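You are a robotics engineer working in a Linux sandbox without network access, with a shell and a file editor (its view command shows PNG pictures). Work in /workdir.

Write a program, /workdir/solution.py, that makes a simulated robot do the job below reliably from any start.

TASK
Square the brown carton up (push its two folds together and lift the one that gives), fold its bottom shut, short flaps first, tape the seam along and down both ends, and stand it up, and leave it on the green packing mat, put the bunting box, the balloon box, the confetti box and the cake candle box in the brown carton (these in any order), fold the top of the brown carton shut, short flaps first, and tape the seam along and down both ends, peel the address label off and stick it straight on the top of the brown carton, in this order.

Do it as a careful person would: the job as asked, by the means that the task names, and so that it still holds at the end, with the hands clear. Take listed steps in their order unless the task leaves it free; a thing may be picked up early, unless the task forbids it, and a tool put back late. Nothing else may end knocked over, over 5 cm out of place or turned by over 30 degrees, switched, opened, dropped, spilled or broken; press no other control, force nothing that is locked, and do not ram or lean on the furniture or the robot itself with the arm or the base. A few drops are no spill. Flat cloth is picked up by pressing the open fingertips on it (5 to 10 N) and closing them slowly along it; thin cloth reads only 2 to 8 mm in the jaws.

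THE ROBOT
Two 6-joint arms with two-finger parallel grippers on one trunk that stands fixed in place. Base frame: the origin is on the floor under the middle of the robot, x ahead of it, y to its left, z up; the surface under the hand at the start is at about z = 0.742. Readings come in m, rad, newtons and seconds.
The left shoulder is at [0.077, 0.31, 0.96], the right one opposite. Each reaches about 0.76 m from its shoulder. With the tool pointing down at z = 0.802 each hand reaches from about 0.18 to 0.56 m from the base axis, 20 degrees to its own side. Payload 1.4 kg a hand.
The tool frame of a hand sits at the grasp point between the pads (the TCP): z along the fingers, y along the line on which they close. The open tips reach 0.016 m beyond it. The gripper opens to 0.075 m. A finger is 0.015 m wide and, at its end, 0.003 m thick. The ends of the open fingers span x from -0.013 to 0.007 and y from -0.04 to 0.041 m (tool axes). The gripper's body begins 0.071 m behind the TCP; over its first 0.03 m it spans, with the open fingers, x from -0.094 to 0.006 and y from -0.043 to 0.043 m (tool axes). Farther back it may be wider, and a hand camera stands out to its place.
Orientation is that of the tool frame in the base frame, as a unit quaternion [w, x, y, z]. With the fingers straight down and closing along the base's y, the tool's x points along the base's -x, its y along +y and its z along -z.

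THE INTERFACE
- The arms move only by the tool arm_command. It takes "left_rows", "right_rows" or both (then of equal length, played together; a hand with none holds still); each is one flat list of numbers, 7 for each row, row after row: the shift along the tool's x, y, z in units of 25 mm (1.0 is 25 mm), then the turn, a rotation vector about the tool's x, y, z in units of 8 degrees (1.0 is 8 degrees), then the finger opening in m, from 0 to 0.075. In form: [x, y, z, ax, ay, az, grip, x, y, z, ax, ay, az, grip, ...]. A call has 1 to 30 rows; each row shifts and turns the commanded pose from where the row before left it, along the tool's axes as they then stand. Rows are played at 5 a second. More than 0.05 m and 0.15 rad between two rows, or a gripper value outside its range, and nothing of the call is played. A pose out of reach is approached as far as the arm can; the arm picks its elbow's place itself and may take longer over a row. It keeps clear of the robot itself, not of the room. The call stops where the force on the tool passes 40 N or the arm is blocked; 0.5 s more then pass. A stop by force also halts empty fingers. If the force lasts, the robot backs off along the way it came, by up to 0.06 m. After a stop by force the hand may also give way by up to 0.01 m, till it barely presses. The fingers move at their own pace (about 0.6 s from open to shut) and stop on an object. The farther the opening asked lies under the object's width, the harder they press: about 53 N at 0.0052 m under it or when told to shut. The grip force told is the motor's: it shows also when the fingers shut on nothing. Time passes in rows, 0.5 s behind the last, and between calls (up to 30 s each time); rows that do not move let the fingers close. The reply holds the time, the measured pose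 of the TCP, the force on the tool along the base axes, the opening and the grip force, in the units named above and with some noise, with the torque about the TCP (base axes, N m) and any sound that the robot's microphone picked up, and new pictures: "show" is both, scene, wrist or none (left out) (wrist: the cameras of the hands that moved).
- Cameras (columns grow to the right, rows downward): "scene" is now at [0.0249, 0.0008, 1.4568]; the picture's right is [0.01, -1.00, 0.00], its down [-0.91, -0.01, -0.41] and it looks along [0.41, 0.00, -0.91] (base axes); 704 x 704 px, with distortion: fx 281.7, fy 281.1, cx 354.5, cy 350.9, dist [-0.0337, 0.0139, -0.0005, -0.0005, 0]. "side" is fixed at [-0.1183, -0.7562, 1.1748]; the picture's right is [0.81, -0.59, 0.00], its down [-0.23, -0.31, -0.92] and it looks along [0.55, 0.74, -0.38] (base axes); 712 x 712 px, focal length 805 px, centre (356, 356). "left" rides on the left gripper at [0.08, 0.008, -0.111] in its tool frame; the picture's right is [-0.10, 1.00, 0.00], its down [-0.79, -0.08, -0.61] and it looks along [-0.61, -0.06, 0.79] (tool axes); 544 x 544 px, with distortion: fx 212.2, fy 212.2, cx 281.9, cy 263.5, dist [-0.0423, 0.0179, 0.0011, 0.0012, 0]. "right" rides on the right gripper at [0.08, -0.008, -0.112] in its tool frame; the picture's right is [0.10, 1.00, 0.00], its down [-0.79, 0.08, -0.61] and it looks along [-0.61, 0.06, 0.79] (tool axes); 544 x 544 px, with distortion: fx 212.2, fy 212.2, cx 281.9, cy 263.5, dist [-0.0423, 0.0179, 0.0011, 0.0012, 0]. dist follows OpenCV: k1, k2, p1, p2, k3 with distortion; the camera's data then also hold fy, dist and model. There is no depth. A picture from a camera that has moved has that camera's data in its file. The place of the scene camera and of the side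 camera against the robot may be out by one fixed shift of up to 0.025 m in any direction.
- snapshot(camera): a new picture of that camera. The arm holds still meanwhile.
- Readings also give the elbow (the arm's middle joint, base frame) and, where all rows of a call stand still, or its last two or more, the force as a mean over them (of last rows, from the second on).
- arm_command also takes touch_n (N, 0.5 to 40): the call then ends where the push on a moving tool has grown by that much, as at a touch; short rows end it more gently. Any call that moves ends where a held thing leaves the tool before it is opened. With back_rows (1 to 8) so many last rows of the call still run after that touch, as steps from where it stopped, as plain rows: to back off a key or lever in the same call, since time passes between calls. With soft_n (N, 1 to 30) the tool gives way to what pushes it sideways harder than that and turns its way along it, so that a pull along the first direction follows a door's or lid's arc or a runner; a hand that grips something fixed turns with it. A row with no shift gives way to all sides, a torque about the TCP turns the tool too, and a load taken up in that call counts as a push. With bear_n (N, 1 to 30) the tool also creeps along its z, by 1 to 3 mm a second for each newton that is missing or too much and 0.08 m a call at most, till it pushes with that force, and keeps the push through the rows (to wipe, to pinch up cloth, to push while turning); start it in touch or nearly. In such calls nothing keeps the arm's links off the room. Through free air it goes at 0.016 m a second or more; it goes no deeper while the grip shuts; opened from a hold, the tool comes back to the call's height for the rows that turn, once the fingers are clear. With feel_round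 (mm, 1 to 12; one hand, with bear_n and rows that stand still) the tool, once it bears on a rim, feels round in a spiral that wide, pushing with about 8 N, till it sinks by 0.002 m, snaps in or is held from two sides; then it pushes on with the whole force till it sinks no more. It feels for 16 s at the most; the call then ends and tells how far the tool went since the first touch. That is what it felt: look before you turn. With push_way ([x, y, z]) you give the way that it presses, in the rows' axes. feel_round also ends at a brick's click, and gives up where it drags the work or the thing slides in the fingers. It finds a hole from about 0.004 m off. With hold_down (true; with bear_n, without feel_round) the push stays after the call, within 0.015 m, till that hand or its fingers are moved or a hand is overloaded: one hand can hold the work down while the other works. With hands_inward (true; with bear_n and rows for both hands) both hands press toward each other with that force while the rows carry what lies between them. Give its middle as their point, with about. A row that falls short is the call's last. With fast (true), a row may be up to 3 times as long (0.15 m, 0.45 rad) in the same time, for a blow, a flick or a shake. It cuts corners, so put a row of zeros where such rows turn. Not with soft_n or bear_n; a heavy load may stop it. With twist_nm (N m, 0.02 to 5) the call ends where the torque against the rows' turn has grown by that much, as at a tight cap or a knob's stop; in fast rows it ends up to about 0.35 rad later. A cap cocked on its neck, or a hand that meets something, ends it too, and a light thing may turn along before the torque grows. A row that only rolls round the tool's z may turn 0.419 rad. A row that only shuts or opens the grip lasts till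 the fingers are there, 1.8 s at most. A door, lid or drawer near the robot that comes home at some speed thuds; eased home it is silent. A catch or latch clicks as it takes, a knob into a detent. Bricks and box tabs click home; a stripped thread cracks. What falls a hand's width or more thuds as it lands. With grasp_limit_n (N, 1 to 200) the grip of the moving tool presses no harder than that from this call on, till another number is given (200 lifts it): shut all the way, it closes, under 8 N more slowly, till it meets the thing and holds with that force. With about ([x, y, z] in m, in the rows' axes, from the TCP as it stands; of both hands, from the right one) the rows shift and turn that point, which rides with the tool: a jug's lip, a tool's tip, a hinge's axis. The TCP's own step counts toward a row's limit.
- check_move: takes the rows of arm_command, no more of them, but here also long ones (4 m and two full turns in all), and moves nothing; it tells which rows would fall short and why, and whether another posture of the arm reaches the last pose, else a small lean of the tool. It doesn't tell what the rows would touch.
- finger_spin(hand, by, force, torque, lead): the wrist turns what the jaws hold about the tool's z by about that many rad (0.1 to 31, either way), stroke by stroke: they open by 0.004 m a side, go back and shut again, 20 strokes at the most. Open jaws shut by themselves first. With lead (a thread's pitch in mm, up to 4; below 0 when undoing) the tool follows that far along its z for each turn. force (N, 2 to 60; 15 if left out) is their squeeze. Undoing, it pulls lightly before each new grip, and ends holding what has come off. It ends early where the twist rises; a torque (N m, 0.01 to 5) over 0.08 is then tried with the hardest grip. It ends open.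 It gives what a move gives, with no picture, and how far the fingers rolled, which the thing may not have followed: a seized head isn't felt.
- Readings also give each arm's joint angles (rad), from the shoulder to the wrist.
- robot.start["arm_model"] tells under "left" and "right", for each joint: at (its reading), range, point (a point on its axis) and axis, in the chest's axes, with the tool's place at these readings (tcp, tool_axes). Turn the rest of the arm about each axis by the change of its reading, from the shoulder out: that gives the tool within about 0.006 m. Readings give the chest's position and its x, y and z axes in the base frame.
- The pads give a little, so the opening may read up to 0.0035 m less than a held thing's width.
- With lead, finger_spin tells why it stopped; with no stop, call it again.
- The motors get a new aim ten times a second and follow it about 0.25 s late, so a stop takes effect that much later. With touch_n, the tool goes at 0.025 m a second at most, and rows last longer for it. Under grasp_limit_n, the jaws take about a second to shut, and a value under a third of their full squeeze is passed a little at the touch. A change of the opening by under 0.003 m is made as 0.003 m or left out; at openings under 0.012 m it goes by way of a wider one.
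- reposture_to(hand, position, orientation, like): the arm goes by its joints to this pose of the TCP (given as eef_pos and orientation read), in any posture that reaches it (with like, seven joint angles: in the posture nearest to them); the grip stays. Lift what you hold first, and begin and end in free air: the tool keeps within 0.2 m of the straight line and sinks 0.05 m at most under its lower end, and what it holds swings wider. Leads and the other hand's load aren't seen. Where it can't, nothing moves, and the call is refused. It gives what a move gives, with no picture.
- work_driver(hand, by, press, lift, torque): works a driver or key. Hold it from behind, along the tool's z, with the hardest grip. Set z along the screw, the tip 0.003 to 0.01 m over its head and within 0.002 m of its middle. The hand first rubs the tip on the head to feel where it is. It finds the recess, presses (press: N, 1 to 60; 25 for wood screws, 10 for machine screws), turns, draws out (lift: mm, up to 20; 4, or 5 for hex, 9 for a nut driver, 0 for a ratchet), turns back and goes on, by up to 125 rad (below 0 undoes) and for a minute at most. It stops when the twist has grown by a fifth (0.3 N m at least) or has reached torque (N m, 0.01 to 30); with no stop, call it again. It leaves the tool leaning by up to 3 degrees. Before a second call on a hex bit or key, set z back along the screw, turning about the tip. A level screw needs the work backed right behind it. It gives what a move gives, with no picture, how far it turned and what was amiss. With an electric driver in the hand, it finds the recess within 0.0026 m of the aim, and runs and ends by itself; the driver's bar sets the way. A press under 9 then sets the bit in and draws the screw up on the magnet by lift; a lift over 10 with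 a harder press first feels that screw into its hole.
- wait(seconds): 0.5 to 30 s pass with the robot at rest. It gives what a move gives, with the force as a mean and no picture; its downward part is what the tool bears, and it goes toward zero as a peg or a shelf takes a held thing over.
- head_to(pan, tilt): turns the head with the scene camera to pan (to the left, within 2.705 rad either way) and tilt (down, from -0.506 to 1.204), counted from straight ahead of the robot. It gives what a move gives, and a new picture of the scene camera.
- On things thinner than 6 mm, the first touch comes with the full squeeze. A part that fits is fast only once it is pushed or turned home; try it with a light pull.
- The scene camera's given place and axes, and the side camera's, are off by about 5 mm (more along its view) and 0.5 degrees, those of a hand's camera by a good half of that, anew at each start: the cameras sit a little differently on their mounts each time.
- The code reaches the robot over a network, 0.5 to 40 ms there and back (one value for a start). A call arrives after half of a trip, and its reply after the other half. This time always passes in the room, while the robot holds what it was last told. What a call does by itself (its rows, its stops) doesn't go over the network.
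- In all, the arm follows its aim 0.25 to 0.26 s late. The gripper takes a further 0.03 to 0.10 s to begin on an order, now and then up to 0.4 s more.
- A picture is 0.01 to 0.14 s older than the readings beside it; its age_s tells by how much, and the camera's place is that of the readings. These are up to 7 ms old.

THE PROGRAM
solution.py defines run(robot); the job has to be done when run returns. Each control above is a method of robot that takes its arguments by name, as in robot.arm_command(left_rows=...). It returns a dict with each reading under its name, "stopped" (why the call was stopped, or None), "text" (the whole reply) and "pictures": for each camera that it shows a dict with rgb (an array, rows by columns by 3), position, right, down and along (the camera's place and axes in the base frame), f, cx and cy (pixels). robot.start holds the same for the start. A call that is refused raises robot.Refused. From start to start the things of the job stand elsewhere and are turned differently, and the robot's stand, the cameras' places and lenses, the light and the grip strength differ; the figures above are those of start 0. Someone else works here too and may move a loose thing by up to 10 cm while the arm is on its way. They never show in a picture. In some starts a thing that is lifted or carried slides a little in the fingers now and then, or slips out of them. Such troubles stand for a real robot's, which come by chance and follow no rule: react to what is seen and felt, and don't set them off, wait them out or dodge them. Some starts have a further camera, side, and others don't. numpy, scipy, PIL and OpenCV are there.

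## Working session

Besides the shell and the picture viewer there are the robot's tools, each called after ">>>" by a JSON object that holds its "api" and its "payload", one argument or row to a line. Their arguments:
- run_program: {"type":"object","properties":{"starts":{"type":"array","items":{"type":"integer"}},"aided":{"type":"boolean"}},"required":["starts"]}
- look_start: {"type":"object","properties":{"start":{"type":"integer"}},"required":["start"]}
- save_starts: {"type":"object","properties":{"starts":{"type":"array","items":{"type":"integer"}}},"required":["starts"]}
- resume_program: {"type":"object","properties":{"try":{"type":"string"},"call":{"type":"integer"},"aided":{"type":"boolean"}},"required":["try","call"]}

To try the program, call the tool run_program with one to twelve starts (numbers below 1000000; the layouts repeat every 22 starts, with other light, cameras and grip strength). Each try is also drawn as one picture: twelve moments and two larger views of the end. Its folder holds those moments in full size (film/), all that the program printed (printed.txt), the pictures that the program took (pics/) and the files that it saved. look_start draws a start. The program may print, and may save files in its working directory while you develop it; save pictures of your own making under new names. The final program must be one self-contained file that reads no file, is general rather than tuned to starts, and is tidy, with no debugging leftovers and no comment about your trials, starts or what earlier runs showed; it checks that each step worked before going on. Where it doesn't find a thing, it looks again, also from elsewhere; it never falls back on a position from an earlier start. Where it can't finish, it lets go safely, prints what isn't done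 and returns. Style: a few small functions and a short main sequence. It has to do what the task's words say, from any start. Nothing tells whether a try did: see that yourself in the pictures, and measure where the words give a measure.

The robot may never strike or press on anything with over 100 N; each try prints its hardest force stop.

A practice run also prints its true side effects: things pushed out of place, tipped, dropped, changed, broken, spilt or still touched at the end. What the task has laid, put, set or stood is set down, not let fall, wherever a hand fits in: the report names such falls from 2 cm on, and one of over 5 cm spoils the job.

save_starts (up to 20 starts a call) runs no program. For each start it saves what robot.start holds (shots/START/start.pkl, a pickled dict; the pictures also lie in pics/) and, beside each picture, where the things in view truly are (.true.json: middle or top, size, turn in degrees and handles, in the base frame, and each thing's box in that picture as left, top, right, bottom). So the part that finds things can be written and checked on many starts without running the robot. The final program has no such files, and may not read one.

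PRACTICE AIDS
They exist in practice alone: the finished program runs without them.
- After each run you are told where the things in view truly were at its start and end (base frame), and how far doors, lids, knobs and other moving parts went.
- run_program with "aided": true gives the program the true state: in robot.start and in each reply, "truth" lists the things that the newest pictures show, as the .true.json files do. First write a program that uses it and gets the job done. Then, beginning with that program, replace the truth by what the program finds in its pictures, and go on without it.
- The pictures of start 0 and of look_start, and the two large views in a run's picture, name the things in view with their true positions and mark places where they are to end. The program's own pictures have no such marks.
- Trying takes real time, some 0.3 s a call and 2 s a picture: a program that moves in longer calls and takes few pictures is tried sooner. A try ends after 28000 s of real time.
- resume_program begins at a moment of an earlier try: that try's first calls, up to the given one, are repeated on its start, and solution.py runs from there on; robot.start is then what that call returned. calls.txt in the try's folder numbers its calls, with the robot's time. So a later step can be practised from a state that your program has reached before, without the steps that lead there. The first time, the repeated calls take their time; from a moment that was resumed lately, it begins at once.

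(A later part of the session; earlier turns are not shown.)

View /workdir/v/m1.png

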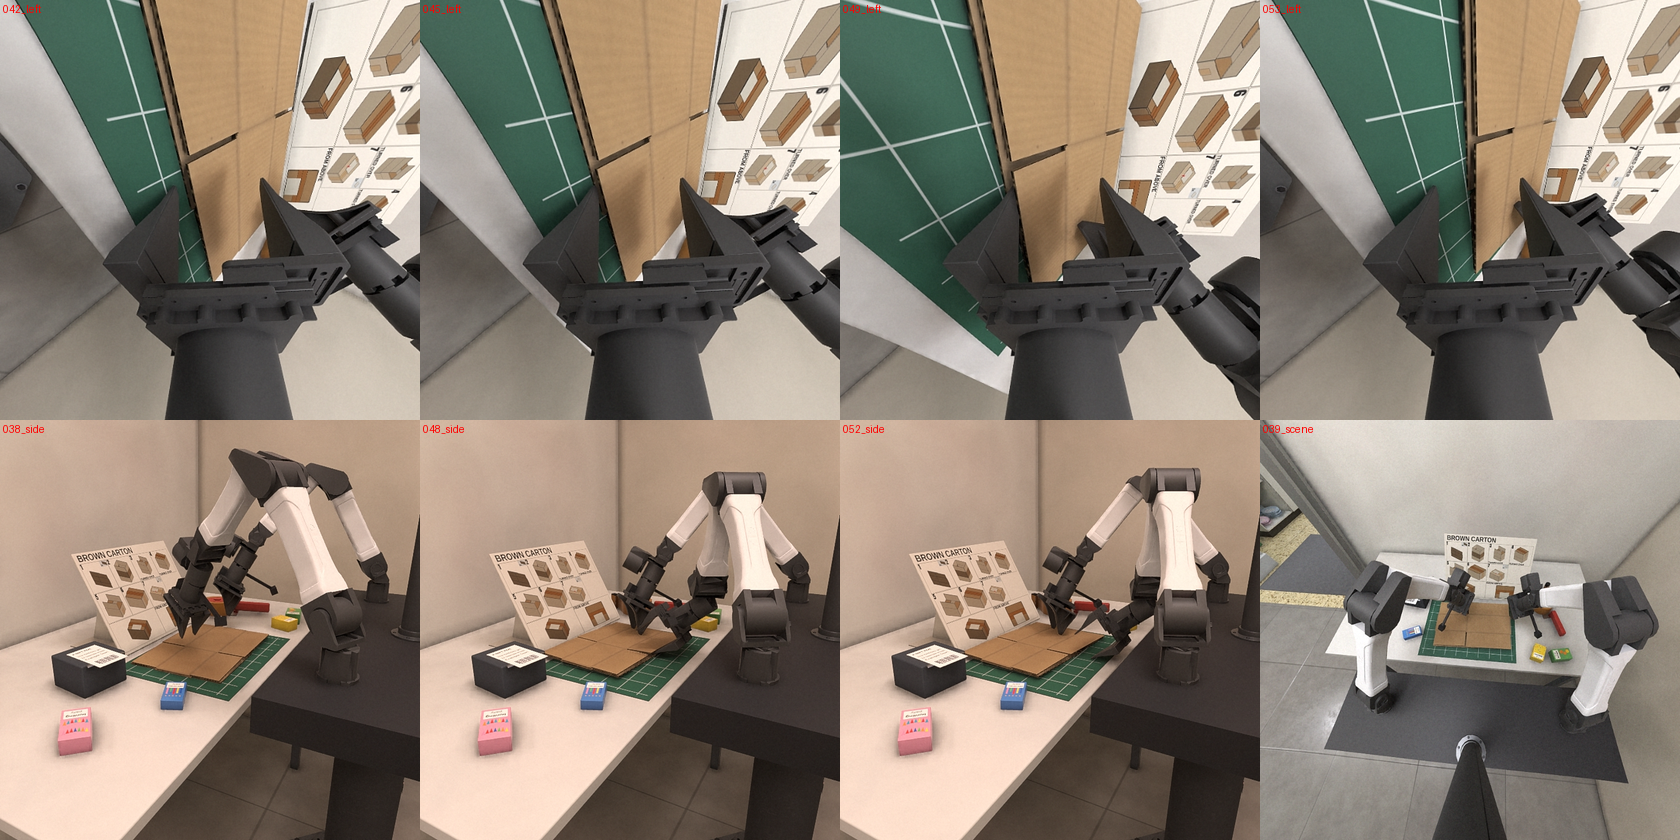

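```bash
cd /workdir && ls && cat build.sh && cat src/a_geom.py
```

```text
D7.pkl
__pycache__
a1.py
a2.py
b1.py
build.sh
dev.py
dry.py
e1.py
e10.py
e11.py
e2.py
e3.py
e4.py
e5.py
e6.py
e7.py
e8.py
e9.py
g1.py
k1.py
k2.py
k3.py
k4.py
kin.py
last.sh
lay.py
lib0.py
mont.py
p1.py
pics
runs
shots
solution.py
src
start0
t1.py
tgrid.py
tools_montage.py
v
vis0.py
#!/bin/bash
cd /workdir; cat src/[a-y]_*.py src/z_dev.py $1 > solution.py; python3 -m py_compile solution.py
import copy

import cv2
import numpy as np
from scipy.optimize import least_squares
from scipy.spatial.transform import Rotation

DEG = np.pi / 180
SIDE = {"left": 1, "right": -1}
OPEN, TIP = 0.075, 0.016


class Failed(Exception):
    """A step that cannot be finished."""


# ---------------------------------------------------------------- geometry

def V(*a):
    return np.array(a, float)


X, Y, Z = np.eye(3)
DOWN = np.diag([-1.0, 1.0, -1.0])


def unit(v):
    return np.asarray(v, float) / np.linalg.norm(v)


def rot(v):
    return cv2.Rodrigues(np.asarray(v, float))[0]


def rotvec(R):
    return Rotation.from_matrix(R).as_rotvec()


def wrap(a, period=2 * np.pi):
    return (a + period / 2) % period - period / 2


def frame(z, x):
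    """The tool axes with the fingers along z and the camera's side toward x."""
    z = unit(z)
    x = unit(x - z * (x @ z))
    return np.column_stack([x, np.cross(z, x), z])


def between(a, b, t):
    return a[0] + (b[0] - a[0]) * t, a[1] @ rot(rotvec(a[1].T @ b[1]) * t)


# ---------------------------------------------------------------- arm kinematics

LOW = V(-2.583, -1.536, 0.035, -1.536, 0.035, -2.059)
HIGH = V(2.583, 2.059, 3.054, 1.536, 3.107, 2.059)
UPPER, FORE = 0.264, np.hypot(0.245, 0.06)
CAMERA = V(0.08, 0, -0.111)


def shoulder(side):
    return V(0.06, 0.3 * SIDE[side], 0.96)


def joints_for(side, p, R):
    """The six joint angles for a tool pose, and the room left to the nearest limit."""
    w = p - 0.1662 * R[:, 2] - 0.044 * R[:, 0] - shoulder(side)
    yaw = np.arctan2(w[1], w[0])
    A = rot(-yaw * Z) @ R
    swing, pitch = np.arcsin(np.clip(A[1, 2], -1, 1)), np.arctan2(-A[2, 2], A[0, 2])
    B = rot(-swing * Z) @ rot(-pitch * Y) @ A
    r, z = np.hypot(w[0], w[1]) - 0.02 - 0.074 * np.cos(pitch), w[2] + 0.074 * np.sin(pitch)
    d = np.hypot(r, z)
    lift = np.arctan2(r, z) - np.arccos(np.clip((UPPER**2 + d * d - FORE**2) / (2 * UPPER * d), -1, 1))
    fore = np.arctan2(UPPER * np.cos(lift) - z, r - UPPER * np.sin(lift)) + np.arctan2(0.06, 0.245)
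    q = V(yaw, lift, fore - lift + np.pi / 2, pitch - fore, swing + np.pi / 2, np.arctan2(B[2, 1], B[1, 1]))
    return q, min((q - LOW).min(), (HIGH - q).min(), (0.511 - d) * 8)


def chain(side, q):
    """The tool's pose for six joint angles, with a point on each joint's axis and the axes."""
    links = [(Z, 0, 0.02 * X), (Y, 0, UPPER * Z), (Y, np.pi / 2, V(0.245, 0, 0.06)),
             (Y, 0, 0.074 * X), (Z, np.pi / 2, 0 * X), (X, 0, 0 * X)]
    p, R, points, axes = shoulder(side), np.eye(3), [], []
    for angle, (axis, zero, link) in zip(q, links):
        points.append(p)
        axes.append(R @ axis)
        R = R @ rot(axis * (angle - zero))
        p = p + R @ link
    R = R @ rot(Y * np.pi / 2)
    return p + R @ V(0.044, 0, 0.1662), R, np.array(points), np.array(axes)


def error_terms(side, p, R):
    """How joint offsets, sag, the arm's seat and the camera's seat each shift and turn the tool."""
    _, _, P, A = chain(side, joints_for(side, p, R)[0])
    J = np.vstack([np.cross(A, p - P).T, A.T])
    masses = [((P[1] + P[2]) / 2, 1.0, 1), ((P[2] + P[3]) / 2, 0.9, 2), (P[4], 0.5, 3), (P[4] + R[:, 2] * 0.06, 0.8, 5)]
    load = [sum(np.cross(c - P[i], -9.8 * m * Z) @ A[i] for c, m, k in masses if k >= i) for i in range(6)]
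    seat, lens = np.eye(6), np.kron(np.eye(2), R)
    seat[:3, 3:] = np.cross(np.eye(3), p - P[0]).T
    lens[:3, 3:] = np.cross(R.T, -R @ CAMERA).T
    return np.hstack([J, (J * load)[:, 1:5], seat, lens])


ERROR_MEAN = np.r_[np.zeros(6), 0.001, 0.0, 0.011, 0.007, np.zeros(12)]
ERROR_SPREAD = np.r_[0.015, 0.015, 0.02, 0.03, 0.03, 0.03, 0.001, 0.001, 0.004, 0.006,
                     0.012, 0.012, 0.004, 0.01, 0.01, 0.012, [0.002] * 3, [0.005] * 3]


# ---------------------------------------------------------------- the room that an arm takes

FINGER = np.array([(0, 0.002, 0.013, 0.004), (-0.004, 0.003, 0, 0.007), (0, 0.005, -0.02, 0.007), (-0.025, 0.005, -0.02, 0.007),
                   (-0.002, 0.008, -0.04, 0.009), (-0.045, 0.008, -0.04, 0.009), (-0.002, 0.015, -0.057, 0.009),
                   (-0.045, 0.015, -0.057, 0.009), (-0.087, 0.015, -0.057, 0.009)])
PALM = np.array([(x, y, -0.074, 0.013) for x in (-0.005, -0.045, -0.085) for y in (-0.031, 0, 0.031)]
                + [(-0.044, 0, z, 0.031) for z in (-0.1, -0.13, -0.165)]
                + [(0.015, 0, -0.122, 0.008), (0.045, 0, -0.122, 0.008), (0.087, 0, -0.12, 0.019)])


def balls(side, pose, opening=0.0):
    """Balls (x, y, z, radius) that fill the hand and the arm; the first two are the fingertips."""
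    p, R = pose
    fingers = np.stack([(FINGER + [0, opening / 2, 0, 0]) * [1, s, 1, 1] for s in (1, -1)], 1).reshape(-1, 4)
    hand = np.vstack([fingers, PALM])
    _, _, P, A = chain(side, joints_for(side, p, R)[0])
    arm = [(*(P[4] + A[4] * 0.06), 0.04), (*(P[4] + (P[3] - P[4]) * 0.6), 0.036), (*P[3], 0.04), (*P[2], 0.05)]
    bend = P[2] + np.cross(unit(P[3] - P[2]), A[2]) * 0.06
    arm += [(*(bend + (P[3] - bend) * t), 0.036) for t in (0.1, 0.3, 0.5, 0.7, 0.85)]
    return np.vstack([np.column_stack([p + hand[:, :3] @ R.T, hand[:, 3]]), arm])


class Block:
    """A box in the room: its middle, its axes and its half sizes."""

    def __init__(self, p, R, half):
        self.p, self.R, self.half = np.asarray(p, float), R, np.asarray(half, float)

    def clearance(self, balls):
        d = abs((balls[:, :3] - self.p) @ self.R) - self.half
        return (np.linalg.norm(np.maximum(d, 0), axis=1) + np.minimum(d.max(1), 0) - balls[:, 3]).min()


PLINTH = Block(V(0.04, 0, 0.816), np.eye(3), V(0.12, 0.45, 0.05))
TABLE = Block(V(0.6, 0, 0.64), np.eye(3), V(0.5, 1, 0.1))
```

```bash
cd /workdir && cat src/c_move.py src/d_plan.py
```

```text
# ---------------------------------------------------------------- moving

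class Hand:
    """One arm: its last commanded pose, and what is known of how its readings differ from the truth."""

    def __init__(self, side, reply):
        self.side, self.s = side, SIDE[side]
        self.read(reply)
        self.aim, self.grip = self.reading, OPEN
        self.error, self.doubt = ERROR_MEAN.copy(), np.diag(ERROR_SPREAD**2)

    def read(self, reply):
        w, x, y, z = reply[self.side + "_orientation"]
        self.reading = np.array(reply[self.side + "_eef_pos"]), Rotation.from_quat([x, y, z, w]).as_matrix()
        self.force = np.array(reply.get(self.side + "_mean force", reply[self.side + "_contact_force"]))
        self.torque, self.opening = np.array(reply[self.side + "_wrist_torque"]), reply[self.side + "_opening"]
        self.squeeze = reply[self.side + "_finger_force"]

    def offset(self, pose, terms=16):
        return error_terms(self.side, *pose)[:, :terms] @ self.error[:terms]

    def to_true(self, pose):
        e = self.offset(pose)
        return pose[0] + e[:3], rot(e[3:]) @ pose[1]

    def to_reading(self, pose):
        guess = pose
        for _ in range(2):
            e = self.offset(guess)
            guess = pose[0] - e[:3], rot(-e[3:]) @ pose[1]
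        return guess

    def learn(self, H, seen, noise):
        gain = self.doubt @ H.T @ np.linalg.inv(H @ self.doubt @ H.T + noise)
        self.error = self.error + gain @ (seen - H @ self.error)
        self.doubt = self.doubt - gain @ H @ self.doubt

    def room(self, pose):
        return joints_for(self.side, *self.to_reading(pose))[1]

    @property
    def pose(self):
        return self.to_true(self.reading)

    @property
    def goal(self):
        return self.to_true(self.aim)


class Rig:
    """The robot, with absolute moves in the frame in which the head camera sees the mat."""

    def __init__(self, robot):
        self.robot, self.reply = robot, robot.start
        self.left, self.right = self.hands = [Hand(side, robot.start) for side in SIDE]
        self.mat = None

    def call(self, name, **args):
        self.reply = getattr(self.robot, name)(**args)
        for hand in self.hands:
            if hand.side + "_eef_pos" in self.reply:
                hand.read(self.reply)
        return self.reply

    def play(self, tracks, **options):
        """Play one (pose as read, opening) a row for each hand; tell whether something stopped it."""
        length = max(len(track) for track in tracks.values())
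        tracks = {hand: track + track[-1:] * (length - len(track)) for hand, track in tracks.items()}
        for first in range(0, length, 30):
            parts, args = {hand: track[first:first + 30] for hand, track in tracks.items()}, {}
            for hand, part in parts.items():
                (p, R), rows = hand.aim, []
                for (p1, R1), grip in part:
                    rows += [*(R.T @ (p1 - p) / 0.025), *(rotvec(R.T @ R1) / (8 * DEG)), grip]
                    p, R = p1, R1
                args[hand.side + "_rows"] = [float(v) for v in rows]
            reply = self.call("arm_command", **args, **options)
            stopped = reply["stopped"] or ("out of reach" if "out of reach" in reply["text"] else None)
            for hand, part in parts.items():
                if stopped and "measured one" in stopped:
                    hand.aim = hand.reading
                elif stopped:
                    poses = [hand.aim] + [pose for pose, _ in part]
                    fine = [between(a, b, t) for a, b in zip(poses, poses[1:]) for t in np.linspace(0, 1, 11)]
                    hand.aim = min(fine, key=lambda pose: gap(pose, hand.reading))
                else:
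                    hand.aim = part[-1][0]
                hand.grip = part[-1][1]
            if stopped:
                return stopped
        return None

    def move(self, paths, speed=0.2, turn=0.7, rest=0, **options):
        """Lead each hand through its waypoints (position, axes[, opening]), in step with the other."""
        legs = max(len(path) for path in paths.values())
        tracks = {hand: [] for hand in paths}
        last = {hand: (hand.aim, hand.grip) for hand in paths}
        for leg in range(legs):
            ends = {hand: (hand.to_reading(path[leg][:2]), path[leg][2] if len(path[leg]) > 2 else last[hand][1])
                    if leg < len(path) else last[hand] for hand, path in paths.items()}
            rows = max(rows_needed(last[hand][0], ends[hand][0], speed, turn) for hand in paths)
            for hand in paths:
                tracks[hand] += [(between(last[hand][0], ends[hand][0], (n + 1) / rows), ends[hand][1])
                                 for n in range(rows)]
            last = ends
        for hand, track in tracks.items():
            if min(joints_for(hand.side, *pose)[1] for pose, _ in track) < 0:
                raise Failed(f"a move of the {hand.side} hand is out of reach")
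            track += track[-1:] * rest
        return self.play(tracks, **options)

    def swing(self, goals, **options):
        """Bring each hand to its pose by turning all joints evenly."""
        tracks = {}
        for hand, goal in goals.items():
            end = hand.to_reading(goal[:2])
            (q0, _), (q1, room) = joints_for(hand.side, *hand.aim), joints_for(hand.side, *end)
            if room < 0:
                raise Failed(f"a pose of the {hand.side} hand is out of reach")
            poses = [chain(hand.side, q0 + (q1 - q0) * t)[:2] for t in np.linspace(0, 1, 13)]
            rows = int(np.ceil(12 * max(max(np.linalg.norm(b[0] - a[0]) / 0.044, np.linalg.norm(rotvec(a[1].T @ b[1])) / 0.14)
                                        for a, b in zip(poses, poses[1:])) + 1e-6))
            grip = goal[2] if len(goal) > 2 else hand.grip
            tracks[hand] = [(chain(hand.side, q0 + (q1 - q0) * (n + 1) / rows)[:2], grip) for n in range(rows)]
        return self.play(tracks, **options)

    def grip(self, hand, opening, **options):
        self.play({hand: [(hand.aim, opening)] * 2}, **options)
        return hand.opening

    def look(self, hand):
        """A picture of the hand's camera, placed by the mat where that shows; the arm's errors are learnt from it."""
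        raw, pivot = Camera(self.call("snapshot", camera=hand.side)["pictures"][hand.side]), hand.reading[0]
        H = error_terms(hand.side, *hand.reading)
        slack = np.r_[[0.0008] * 3, [0.3 * DEG] * 3]
        spread = np.sqrt(np.diag(H @ hand.doubt @ H.T) + slack**2)
        known = H @ hand.error
        cam = raw.moved(known, pivot)
        fit = fit_to_mat(cam, self.mat, pivot + known[:3], 3 * spread, rough=spread[3:].max() > DEG)
        if fit is None or (abs(fit[0]) > 5 * spread).any():
            return cam
        hand.learn(H, known + fit[0], fit[1] + np.diag(slack**2))
        return cam.moved(fit[0], pivot + known[:3])


def gap(a, b):
    return np.linalg.norm(a[0] - b[0]) + 0.1 * np.linalg.norm(a[1] - b[1])


def rows_needed(a, b, speed, turn):
    return int(max(1, np.ceil(np.linalg.norm(b[0] - a[0]) / (0.2 * speed) - 0.02),
                   np.ceil(np.linalg.norm(rotvec(a[1].T @ b[1])) / (0.2 * turn) - 0.02)))


def parked(hand):
    return V(0.2, 0.5 * hand.s, 0.99), rot(hand.s * 0.5 * Z) @ DOWN


def calibrate(rig):
    """Show each hand's camera the mat from several postures."""
    views = [(-0.07, 0.17, 0.17, -10, 25, 0), (-0.09, 0.10, 0.14, -75, 25, 20), (-0.12, 0.03, 0.13, -20, 5, -25),
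             (-0.11, 0.14, 0.14, 50, 25, 25), (-0.02, 0.20, 0.15, -70, 20, -25), (-0.08, 0.12, 0.2, -30, 40, 0)]
    for hand in rig.hands:
        for x, y, z, yaw, pitch, roll in views:
            R = rot(hand.s * yaw * DEG * Z) @ rot(-pitch * DEG * Y) @ rot(hand.s * roll * DEG * X) @ DOWN
            p = rig.mat + V(x, hand.s * y, z)
            while hand.room((p, R)) < 0.1 and p[0] > 0.25:
                p = p - 0.02 * X
            if hand.room((p, R)) > 0.05:
                rig.swing({hand: (p, R)})
                rig.look(hand)
        rig.swing({hand: parked(hand)})


# ---------------------------------------------------------------- choosing poses

def level(yaw):
    return V(np.cos(yaw), np.sin(yaw), 0)


def bearing(d):
    return np.arctan2(d[1], d[0])


def lean(yaw, pitch, camera=0):
    """Tool axes: fingers toward yaw and pitch below level; the camera under them (0), left (90) or right (-90)."""
    z, left = level(yaw * DEG) * np.cos(pitch * DEG) - Z * np.sin(pitch * DEG), level((yaw + 90) * DEG)
    return frame(z, np.cross(left, z) * np.cos(camera * DEG) + left * np.sin(camera * DEG))


def tips(p, R, opening=0.0):
    """The pose that has the middle of the fingertips at p."""
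    return p - R[:, 2] * TIP, R, opening


def low_tip(p, R, opening):
    """The pose that has the lower finger's tip at p."""
    return tips(p + R[:, 1] * np.sign(R[2, 1]) * (opening / 2 + 0.0015), R, opening)


def apart(a, b):
    return (np.linalg.norm(a[:, None, :3] - b[None, :, :3], axis=2) - a[:, None, 3] - b[None, :, 3]).min()


def margin(hand, path, blocks=(), other=None):
    """The least room that a path leaves to the joints' limits and to the things around (m, roughly)."""
    least = 1.0
    for n, pose in enumerate(path):
        room = joints_for(hand.side, *pose[:2])[1]
        if room < 0.03:
            return room - 1
        body = balls(hand.side, pose[:2], pose[2] if len(pose) > 2 else OPEN)
        least = min(least, 0.15 * room, PLINTH.clearance(body), TABLE.clearance(body[10:]) + 0.01,
                    *[block.clearance(body) for block in blocks])
        if other is not None:
            least = min(least, apart(body, other[min(n, len(other) - 1)]))
    return least


def choose(hand, options, blocks=(), other=None, enough=0.025):
    """The first of these paths that leaves enough room, or else the one that leaves most."""
    best, most = None, -np.inf
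    for path in options:
        room = margin(hand, path, blocks, other)
        if room > most:
            best, most = path, room
        if most >= enough:
            break
    say('   choose', hand.side, '%.3f' % most, best[0][1][:, 2], best[0][1][:, 0])  # DEV
    if most < -0.01:
        raise Failed(f"there is no room for the {hand.side} hand")
    return best


def bodies(hand, path):
    return [balls(hand.side, pose[:2], pose[2] if len(pose) > 2 else OPEN) for pose in path]


def leanings(hand, p, pitches=(60, 50, 70, 40), turns=(0, 20, -20, 40, -40)):
    """Easy tool axes for touching the point p from above."""
    ahead = bearing(p - shoulder(hand.side)) / DEG
    return [lean(ahead - hand.s * turn, pitch) for turn in turns for pitch in pitches]


def raised(pose, height):
    return (pose[0] + height * Z, *pose[1:])
```

```bash
cd /workdir && cat src/b_cam.py src/z_dev.py e11.py dry.py last.sh
```

```text
# ---------------------------------------------------------------- cameras

class Camera:
    """One picture, its colours balanced on the table, with the place it was taken from."""

    def __init__(self, shot):
        self.rgb = shot["rgb"]
        self.p = np.array(shot["position"], float)
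        self.R = Rotation.from_matrix(np.column_stack([shot["right"], shot["down"], shot["along"]])).as_matrix()
        self.f, self.c = V(shot["f"], shot.get("fy", shot["f"])), V(shot["cx"], shot["cy"])
        self.k = np.array(shot.get("dist", [0] * 5), float)
        some = self.rgb[::4, ::4].reshape(-1, 3).astype(np.float32)
        grey = some[(np.ptp(some, axis=1) < 0.33 * some.mean(1)) & (some.max(1) < 250)]
        white = np.median(grey[grey.mean(1) >= np.percentile(grey.mean(1), 70)], 0)
        self.image = self.rgb.astype(np.float32) / white

    def pixel(self, P):
        Q = (np.asarray(P, float) - self.p) @ self.R
        depth = np.maximum(Q[..., 2], 1e-3)
        x, y = np.clip(Q[..., 0] / depth, -3, 3), np.clip(Q[..., 1] / depth, -3, 3)
        k, r = self.k, x * x + y * y
        g = 1 + r * (k[0] + r * (k[1] + r * k[4]))
        return np.stack([x * g + 2 * k[2] * x * y + k[3] * (r + 2 * x * x),
                         y * g + k[2] * (r + 2 * y * y) + 2 * k[3] * x * y], -1) * self.f + self.c

    def ray(self, uv):
        uv = np.asarray(uv, float)
        K = np.array([[self.f[0], 0, self.c[0]], [0, self.f[1], self.c[1]], [0, 0, 1]])
        xy = cv2.undistortPoints(uv.reshape(-1, 1, 2), K, self.k).reshape(uv.shape)
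        return np.concatenate([xy, np.ones(xy.shape[:-1] + (1,))], -1) @ self.R.T

    def on_level(self, uv, z):
        d = self.ray(uv)
        return self.p + d * ((z - self.p[2]) / d[..., 2:])

    def moved(self, x, pivot):
        cam, R = copy.copy(self), rot(x[3:6])
        cam.R, cam.p = R @ self.R, pivot + R @ (self.p - pivot) + x[:3]
        return cam


def sample(image, uv):
    """The image's values at these pixels; nan outside it."""
    flat = uv.reshape(len(uv), -1, 2).astype(np.float32)
    out = cv2.remap(image, flat[..., 0], flat[..., 1], cv2.INTER_LINEAR, borderValue=(np.nan,) * 4)
    return out.reshape(uv.shape[:-1] + image.shape[2:])


# ---------------------------------------------------------------- the mat as a measuring grid

MAT = V(0.16, 0.22)


def mat_green(image):
    r, g, b = np.moveaxis(cv2.blur(image, (3, 3)), -1, 0)
    return (g > 1.2 * r) & (g > 0.98 * b) & (b > 0.92 * r) & (g > 0.14) & (g < 0.75)


def mat_marks(step=0.0125):
    """Points on the mat's printed lines and on its rim, their normals, and which are on the rim."""
    xs, ys = np.arange(-0.1375, 0.14, step), np.arange(-0.1875, 0.19, step)
    marks = [(x, y, 0, 1, 0) for y in np.arange(-4, 5) * 0.05 for x in xs if abs(x % 0.05 - 0.025) > 0.006]
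    marks += [(x, y, 1, 0, 0) for x in np.arange(-2.5, 3) * 0.05 for y in ys if abs(wrap(y, 0.05)) > 0.006]
    for s in (1, -1):
        marks += [(x, s * MAT[1], 0, s, 1) for x in np.arange(-0.15, 0.151, step)]
        marks += [(s * MAT[0], y, s, 0, 1) for y in np.arange(-0.2125, 0.213, step)]
    m = np.array(marks)
    return m[:, :2] @ [X, Y], m[:, 2:4] @ [X, Y], m[:, 4] > 0


def rough_mat_fit(cam, mat, pivot, green, spread):
    """The shift and turn of the camera that bring green inside the mat's rim and white outside it."""
    white = cv2.erode((cam.image.min(2) > 0.7).astype(np.uint8), np.ones((7, 7)))

    def rays(mask):
        d = cam.ray(np.argwhere(mask[::5, ::5] > 0)[:, ::-1] * 5.0) if mask[::5, ::5].any() else np.zeros((0, 3))
        d = d[d[:, 2] < -0.3]
        P = cam.p + d * ((mat[2] - cam.p[2]) / d[:, 2:]) - mat
        return d[(abs(P[:, :2]) < MAT + 0.08).all(1)]

    inside, outside = rays(cv2.erode(green, np.ones((3, 3)))), rays(white)
    d, sign = np.vstack([inside, outside]), np.r_[np.ones(len(inside)), -np.ones(len(outside))]

    def misfit(x):
        p, e = cam.moved(x, pivot).p, d @ rot(x[3:]).T
        P = p + e * ((mat[2] - p[2]) / e[:, 2:]) - mat
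        return np.r_[np.maximum(0, sign * (abs(P[:, :2]) - MAT).max(1) + 0.003) / 0.008, 2 * x / spread]

    return least_squares(misfit, np.zeros(6), loss="cauchy", x_scale=spread, max_nfev=25).x


def fit_to_mat(cam, mat, pivot, spread, rough=False):
    """The shift and turn about pivot that put the camera where the mat's lines say, with its covariance."""
    marks, normals, rim = mat_marks()
    green, light = mat_green(cam.image).astype(np.float32), np.ascontiguousarray(cam.image[..., 0])
    x = rough_mat_fit(cam, mat, pivot, green, spread) if rough else np.zeros(6)
    for reach in (0.018, 0.012, 0.007, 0.005):
        now, t, k = cam.moved(x, pivot), np.arange(-reach - 0.006, reach + 0.00601, 0.0005), 12
        uv = now.pixel(mat + marks[:, None] + normals[:, None] * t[:, None])
        lum, on = cv2.blur(sample(light, uv), (3, 1)), sample(green, uv) > 0.5
        before, after = lum[:, :-2 * k], lum[:, 2 * k:]
        line = (lum[:, k:-k] - np.maximum(before, after)) * (on[:, :-2 * k] & on[:, 2 * k:])
        edge = (lum[:, k + 2:2 - k] - lum[:, k - 2:-k - 2]) * (on[:, :-2 * k] & (after > 0.6)) * 1.5
        score = cv2.blur(np.nan_to_num(np.where(rim[:, None], edge, line)), (3, 1))
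        best = score.argmax(1)
        i = np.flatnonzero((score.max(1) > 0.06) & (best > 0) & (best < score.shape[1] - 1)
                           & ((mat + marks - now.p) @ now.R[:, 2] > 0.04))
        if len(i) < 30:
            return None
        a, b, c = (score[i, best[i] + n] for n in (-1, 0, 1))
        found = t[best[i] + k] + 0.00025 * (a - c) / np.minimum(a - 2 * b + c, -1e-6)
        d = (mat + marks[i] + normals[i] * found[:, None] - now.p) @ now.R
        weight = np.minimum(np.linalg.norm(uv[i, -1] - uv[i, 0], axis=1) / np.ptp(t), 1200) / (100 * reach)

        def misfit(x):
            there = cam.moved(x, pivot)
            e = d @ there.R.T
            P = there.p + e * ((mat[2] - there.p[2]) / e[:, 2:]) - mat
            return np.r_[((P - marks[i]) * normals[i]).sum(1) * weight, x / spread]

        fit = least_squares(misfit, x, loss="cauchy", x_scale=spread)
        x = fit.x
    return (x, np.linalg.inv(fit.jac.T @ fit.jac)) if np.median(abs(fit.fun[:-6])) < 0.8 else None


# ================================================================ dev harness
import pickle, os, sys, json, traceback, time
np.set_printoptions(precision=3, suppress=True, linewidth=170)
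LOG = open('log.txt', 'w'); DRY = False
def say(*a):
    print(*a, file=LOG); LOG.flush()
class Counted:
    def __init__(s, robot, n=0): s.r = robot; s.n = n; s.start = robot.start; s.truth = {}; s.note(robot.start)
    def note(s, r):
        s.now = {t['name']: t for t in r.get('truth', [])}
        s.truth.update(s.now)
    def __getattr__(s, name):
        f = getattr(s.r, name)
        def g(**k):
            r = f(**k); s.n += 1; s.note(r)
            if r.get('stopped'): say('   [%d] stop:' % s.n, str(r['stopped'])[:150])
            for line in r.get('text', '').split('\n'):
                if not line.startswith(('left_', 'right_', 'clock', 'chest', 'head', 'left joints', 'right joints', 'stopped in', 'stops so', 'taken')) and line: say('   [%d] text:' % s.n, line[:200])
            return r
        return g
def checkpoint(rig, name, **state):
    robot, reply = rig.robot, rig.reply; rig.robot = rig.reply = None
    pickle.dump(dict(n=robot.n, truth=robot.truth, rig={k: v for k, v in rig.__dict__.items() if k not in ('left', 'right', 'hands')}, hands=[h.__dict__ for h in rig.hands], state=state), open(f'cp_{name}.pkl', 'wb'))
    rig.robot, rig.reply = robot, reply; say('== checkpoint', name, 'call', robot.n)
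def restore(robot, path):
    d = pickle.load(open(path, 'rb')); c = Counted(robot, d['n']); c.truth = {**d['truth'], **c.truth}
    rig = Rig.__new__(Rig); rig.__dict__.update(d['rig']); rig.robot, rig.reply = c, robot.start
    rig.hands = [Hand.__new__(Hand) for _ in range(2)]
    for h, s in zip(rig.hands, d['hands']): h.__dict__.update(s)
    rig.left, rig.right = rig.hands
    globals()['RIG'] = rig
    return rig, d['state']
def tell(rig, tag='', cams=('side',), names=None):
    T = {}
    for c in cams:
        rig.call('snapshot', camera=c); T.update(rig.robot.now)
    out = []
    for n, t in T.items():
        if 'now' in t: out.append(n[13:].replace(' flap', '').replace('bottom', 'B').replace('top', 'T') + '=%.0f' % t['now'])
        elif n in (names or ('brown carton',)): out.append('%s %s y%s t%s' % (n, t.get('centre'), t.get('yaw'), t.get('tilt')))
    say('[%d]' % rig.robot.n, tag, 'L', rig.left.pose[0], rig.left.force.round(0), 'R', rig.right.pose[0], rig.right.force.round(0), '\n      ', ', '.join(sorted(out)))
    return T
def run(robot):
    try: experiment(robot)
    except Exception: say(traceback.format_exc()); print('EXC')
def tip(p,Rm,g=0.0): return (p-Rm[:,2]*TIP,Rm,g)
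def flat(T):
    c=T['brown carton']; C=V(*c['centre'][:2],0.742); a=c['yaw']*DEG; u=V(np.cos(a),np.sin(a),0); return C,u,np.cross(Z,u)
def stiff(rig,h):
    q0=joints_for(h.side,*h.aim)[0]; q1=joints_for(h.side,*h.reading)[0]; p,_,P,A=chain(h.side,q1); J=np.vstack([np.cross(A,p-P).T,A.T])
    say('     ',h.side,'dq',q1-q0,'tau',(J.T@np.r_[h.force,rig.reply[h.side+'_wrist_torque']]).round(2))
def chk(h,pose,tag=''):
    b=balls(h.side,pose[:2],pose[2] if len(pose)>2 else 0); say('   chk',tag,h.side,'room %.2f plinth %.3f table %.3f'%(h.room(pose[:2]),PLINTH.clearance(b),TABLE.clearance(b[4:])))
def fresh(robot):
    rig=Rig(Counted(robot)); globals()['RIG']=rig; return rig
def low(p,Rm,g=0.075):
    "pose that puts the lower finger's tip at p"
    up=Rm[:,1]*np.sign(Rm[2,1]); return (p-Rm[:,2]*TIP+up*(g/2+0.0015),Rm,g)
def campose(at, target, up):
    "tool pose that puts the hand camera at `at`, with `target` in the free upper part of the picture; `up`: where tool x points"
    d=unit(target-at); R=frame(d,up)@rot(Y*12*DEG); return at-R@CAMERA,R
def merit(h,pose,blocks=()):
    b=balls(h.side,pose[:2],pose[2] if len(pose)>2 else 0)
    return min(h.room(pose[:2])*0.1,PLINTH.clearance(b),TABLE.clearance(b[4:]),*[k.clearance(b) for k in blocks])
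def bestview(h,at,target,other=None,blocks=()):
    d=unit(target-at); e=unit(np.cross(d,V(0.3,0.2,1))); out=[]
    ob=balls(other.side,other.pose,other.opening) if other else None
    for a in np.arange(0,360,15)*DEG:
        for t in (-5,0,5):
            R=frame(d,rot(d*a)@e)@rot(Y*t*DEG); pose=(at-R@CAMERA,R,0.075); m=merit(h,pose,blocks)
            if other:
                b=balls(h.side,pose[:2],0.075); m=min(m,(np.linalg.norm(b[:,None,:3]-ob[None,:,:3],axis=2)-b[:,None,3]-ob[None,:,3]).min())
            out.append((m,pose))
    m,pose=max(out,key=lambda o:o[0]); say('   view merit %.3f'%m,pose[0]); return pose if m>0.005 else None
def truth_blocks(T,gun=None):
    out=[]
    for n,t in T.items():
        if n.endswith(' box') or n in ('label feeder','red tape gun'): out.append(Block(t['centre'],rot(Z*t['yaw']*DEG),V(*t['size'])/2))
    if gun and 'red tape gun' not in T: out.append(Block(V(gun[0],gun[1],0.769),rot(Z*gun[2]*DEG),V(0.307,0.125,0.058)/2))
    return out
def angles(T): return {n[13:].replace(' flap','').replace('bottom','B').replace('top','T'):t['now'] for n,t in T.items() if 'now' in t}
def slide(rig,C,yaw,C1,yaw1,blocks):
    L,R=rig.hands; paths={}
    for h,k in ((L,-0.06),(R,0.19)):
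        pts=[(C+0.075*level(yaw))*(1-t)+(C1+0.075*level(yaw1))*t+(k-0.075)*level(yaw+(yaw1-yaw)*t)+Z*(0.007-0.007) for t in np.linspace(0,1,4)]
        paths[h]=choose(h,[[tips(p,rot(Z*(yaw1-yaw)*(t-0.5)*0.5)@Rm,0.04) for p,t in zip(pts,np.linspace(0,1,4))] for Rm in leanings(h,pts[1])],blocks,bodies(L,paths[L]) if h is R else None)
    rig.swing({h:raised(p[0],0.06) for h,p in paths.items()})
    rig.move({h:[p[0]] for h,p in paths.items()},speed=0.1,rest=1); say(L.force,R.force)
    rig.move({h:p[1:] for h,p in paths.items()},speed=0.08,rest=1); say(L.force,R.force)
    rig.move({h:[raised(p[-1],0.06)] for h,p in paths.items()},speed=0.1)
def experiment(robot):
    rig,st=restore(robot,'/workdir/runs/006_start7/cp_cal.pkl'); L,R=rig.hands; T=rig.robot.truth
    blocks=truth_blocks(T,(0.57,-0.32,14))
    C,u,v=flat(T); goal=V(0.485,0.03,0.742)
    slide(rig,C,bearing(u),goal,-90*DEG,blocks); tell(rig,'slid',('side','scene')); C,u,v=flat(T)
    if DRY: C=goal
    P=lambda a,b,c:C+a*u+b*v+c*Z; yaw=bearing(v)/DEG
    RL=lean(yaw,38,90)
    entry=[low_tip(P(0.07,-0.1265+k,0.0062),RL,OPEN) for k in (-0.008,0.004,0.05)]; say('entry',margin(L,entry,blocks))
    hold=choose(R,[[tips(P(0.19,0.02,0.0),Rm,0.06)] for Rm in leanings(R,P(0.19,0,0),turns=(20,40,0))],blocks,bodies(L,entry[-1:]))[0]
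    rig.swing({L:raised(entry[0],0.06),R:raised(hold,0.05)})
    rig.move({L:[raised(entry[0],0.012),entry[0]]},speed=0.05,rest=1); tell(rig,'before',('left',)); say(L.pose[0]-entry[0][0])
    rig.move({L:[entry[1]]},speed=0.02,rest=1); tell(rig,'in',('left',))
    rig.move({R:[raised(hold,-0.012)]},speed=0.08,rest=1)
    rig.move({L:[entry[2]]},speed=0.04,rest=1); tell(rig,'deep',('side','left'))
    rig.move({L:[entry[0]]},speed=0.06,rest=1); tell(rig,'out',('side','left'))
    checkpoint(rig,'bent',hold=hold)
#!/usr/bin/env python3
"""Runs solution.py against a kinematic stand-in, to catch reach errors and typos."""
import os,sys,pickle,numpy as np
from scipy.spatial.transform import Rotation
sys.path.insert(0,"/workdir"); os.makedirs('/tmp/dry',exist_ok=True); os.chdir('/tmp/dry')
G={}; exec(compile(open('/workdir/solution.py').read(),'solution.py','exec'),G)
class Mock:
    Refused=RuntimeError
    def __init__(s):
        s.start=pickle.load(open('/workdir/shots/%s/start.pkl'%(sys.argv[1] if len(sys.argv)>1 else 7),'rb')); s.P={}; s.g={}
    def reply(s,pics=()):
        r=dict(s.start); r['stopped']=None; r['text']=''; r['truth']=[]
        for h in G['RIG'].hands:
            p,R=s.P.get(h.side,h.aim); x,y,z,w=Rotation.from_matrix(R).as_quat()
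            r[h.side+'_eef_pos']=list(p); r[h.side+'_orientation']=[w,x,y,z]; r[h.side+'_opening']=s.g.get(h.side,h.grip)
        return r
    def arm_command(s,**k):
        for h in G['RIG'].hands:
            rows=np.reshape(k.get(h.side+'_rows',[]),(-1,7)); p,R=h.aim
            for r in rows:
                assert np.linalg.norm(r[:3])*0.025<0.0501*(3 if k.get('fast') else 1) and (np.linalg.norm(r[3:6])*8*np.pi/180<0.1501*(3 if k.get('fast') else 1) or np.linalg.norm(r[3:5])<1e-6) and 0<=r[6]<=0.075,r
                p=p+R@r[:3]*0.025; R=R@G['rot'](r[3:6]*8*np.pi/180); s.g[h.side]=r[6]
            s.P[h.side]=(p,R)
        return s.reply()
    def __getattr__(s,n): return lambda **k: s.reply()
G['DRY']=True
G['run'](Mock())
t=open('log.txt').read().split('\n'); print('\n'.join(l[:220] for l in t if not l.startswith(('[','      ')) or l.startswith('[np') or '-v' in sys.argv)[-2500:])
#!/bin/bash
# last.sh: print the newest run's log and make a montage of its side pictures
cd /workdir; d=$(ls -d runs/*/ | tail -1); echo $d; cat $d/log.txt | cut -c1-330
rm -f v/m1.png; cam=${1:-side}; cols=${2:-4}; size=${3:-400}; crop=${4:+@$4}
./mont.py v/m1.png $cols $size $(ls $d/pics/*_$cam.png | grep -v /000_ | tail -${5:-16} | sed "s/$/$crop/")
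```

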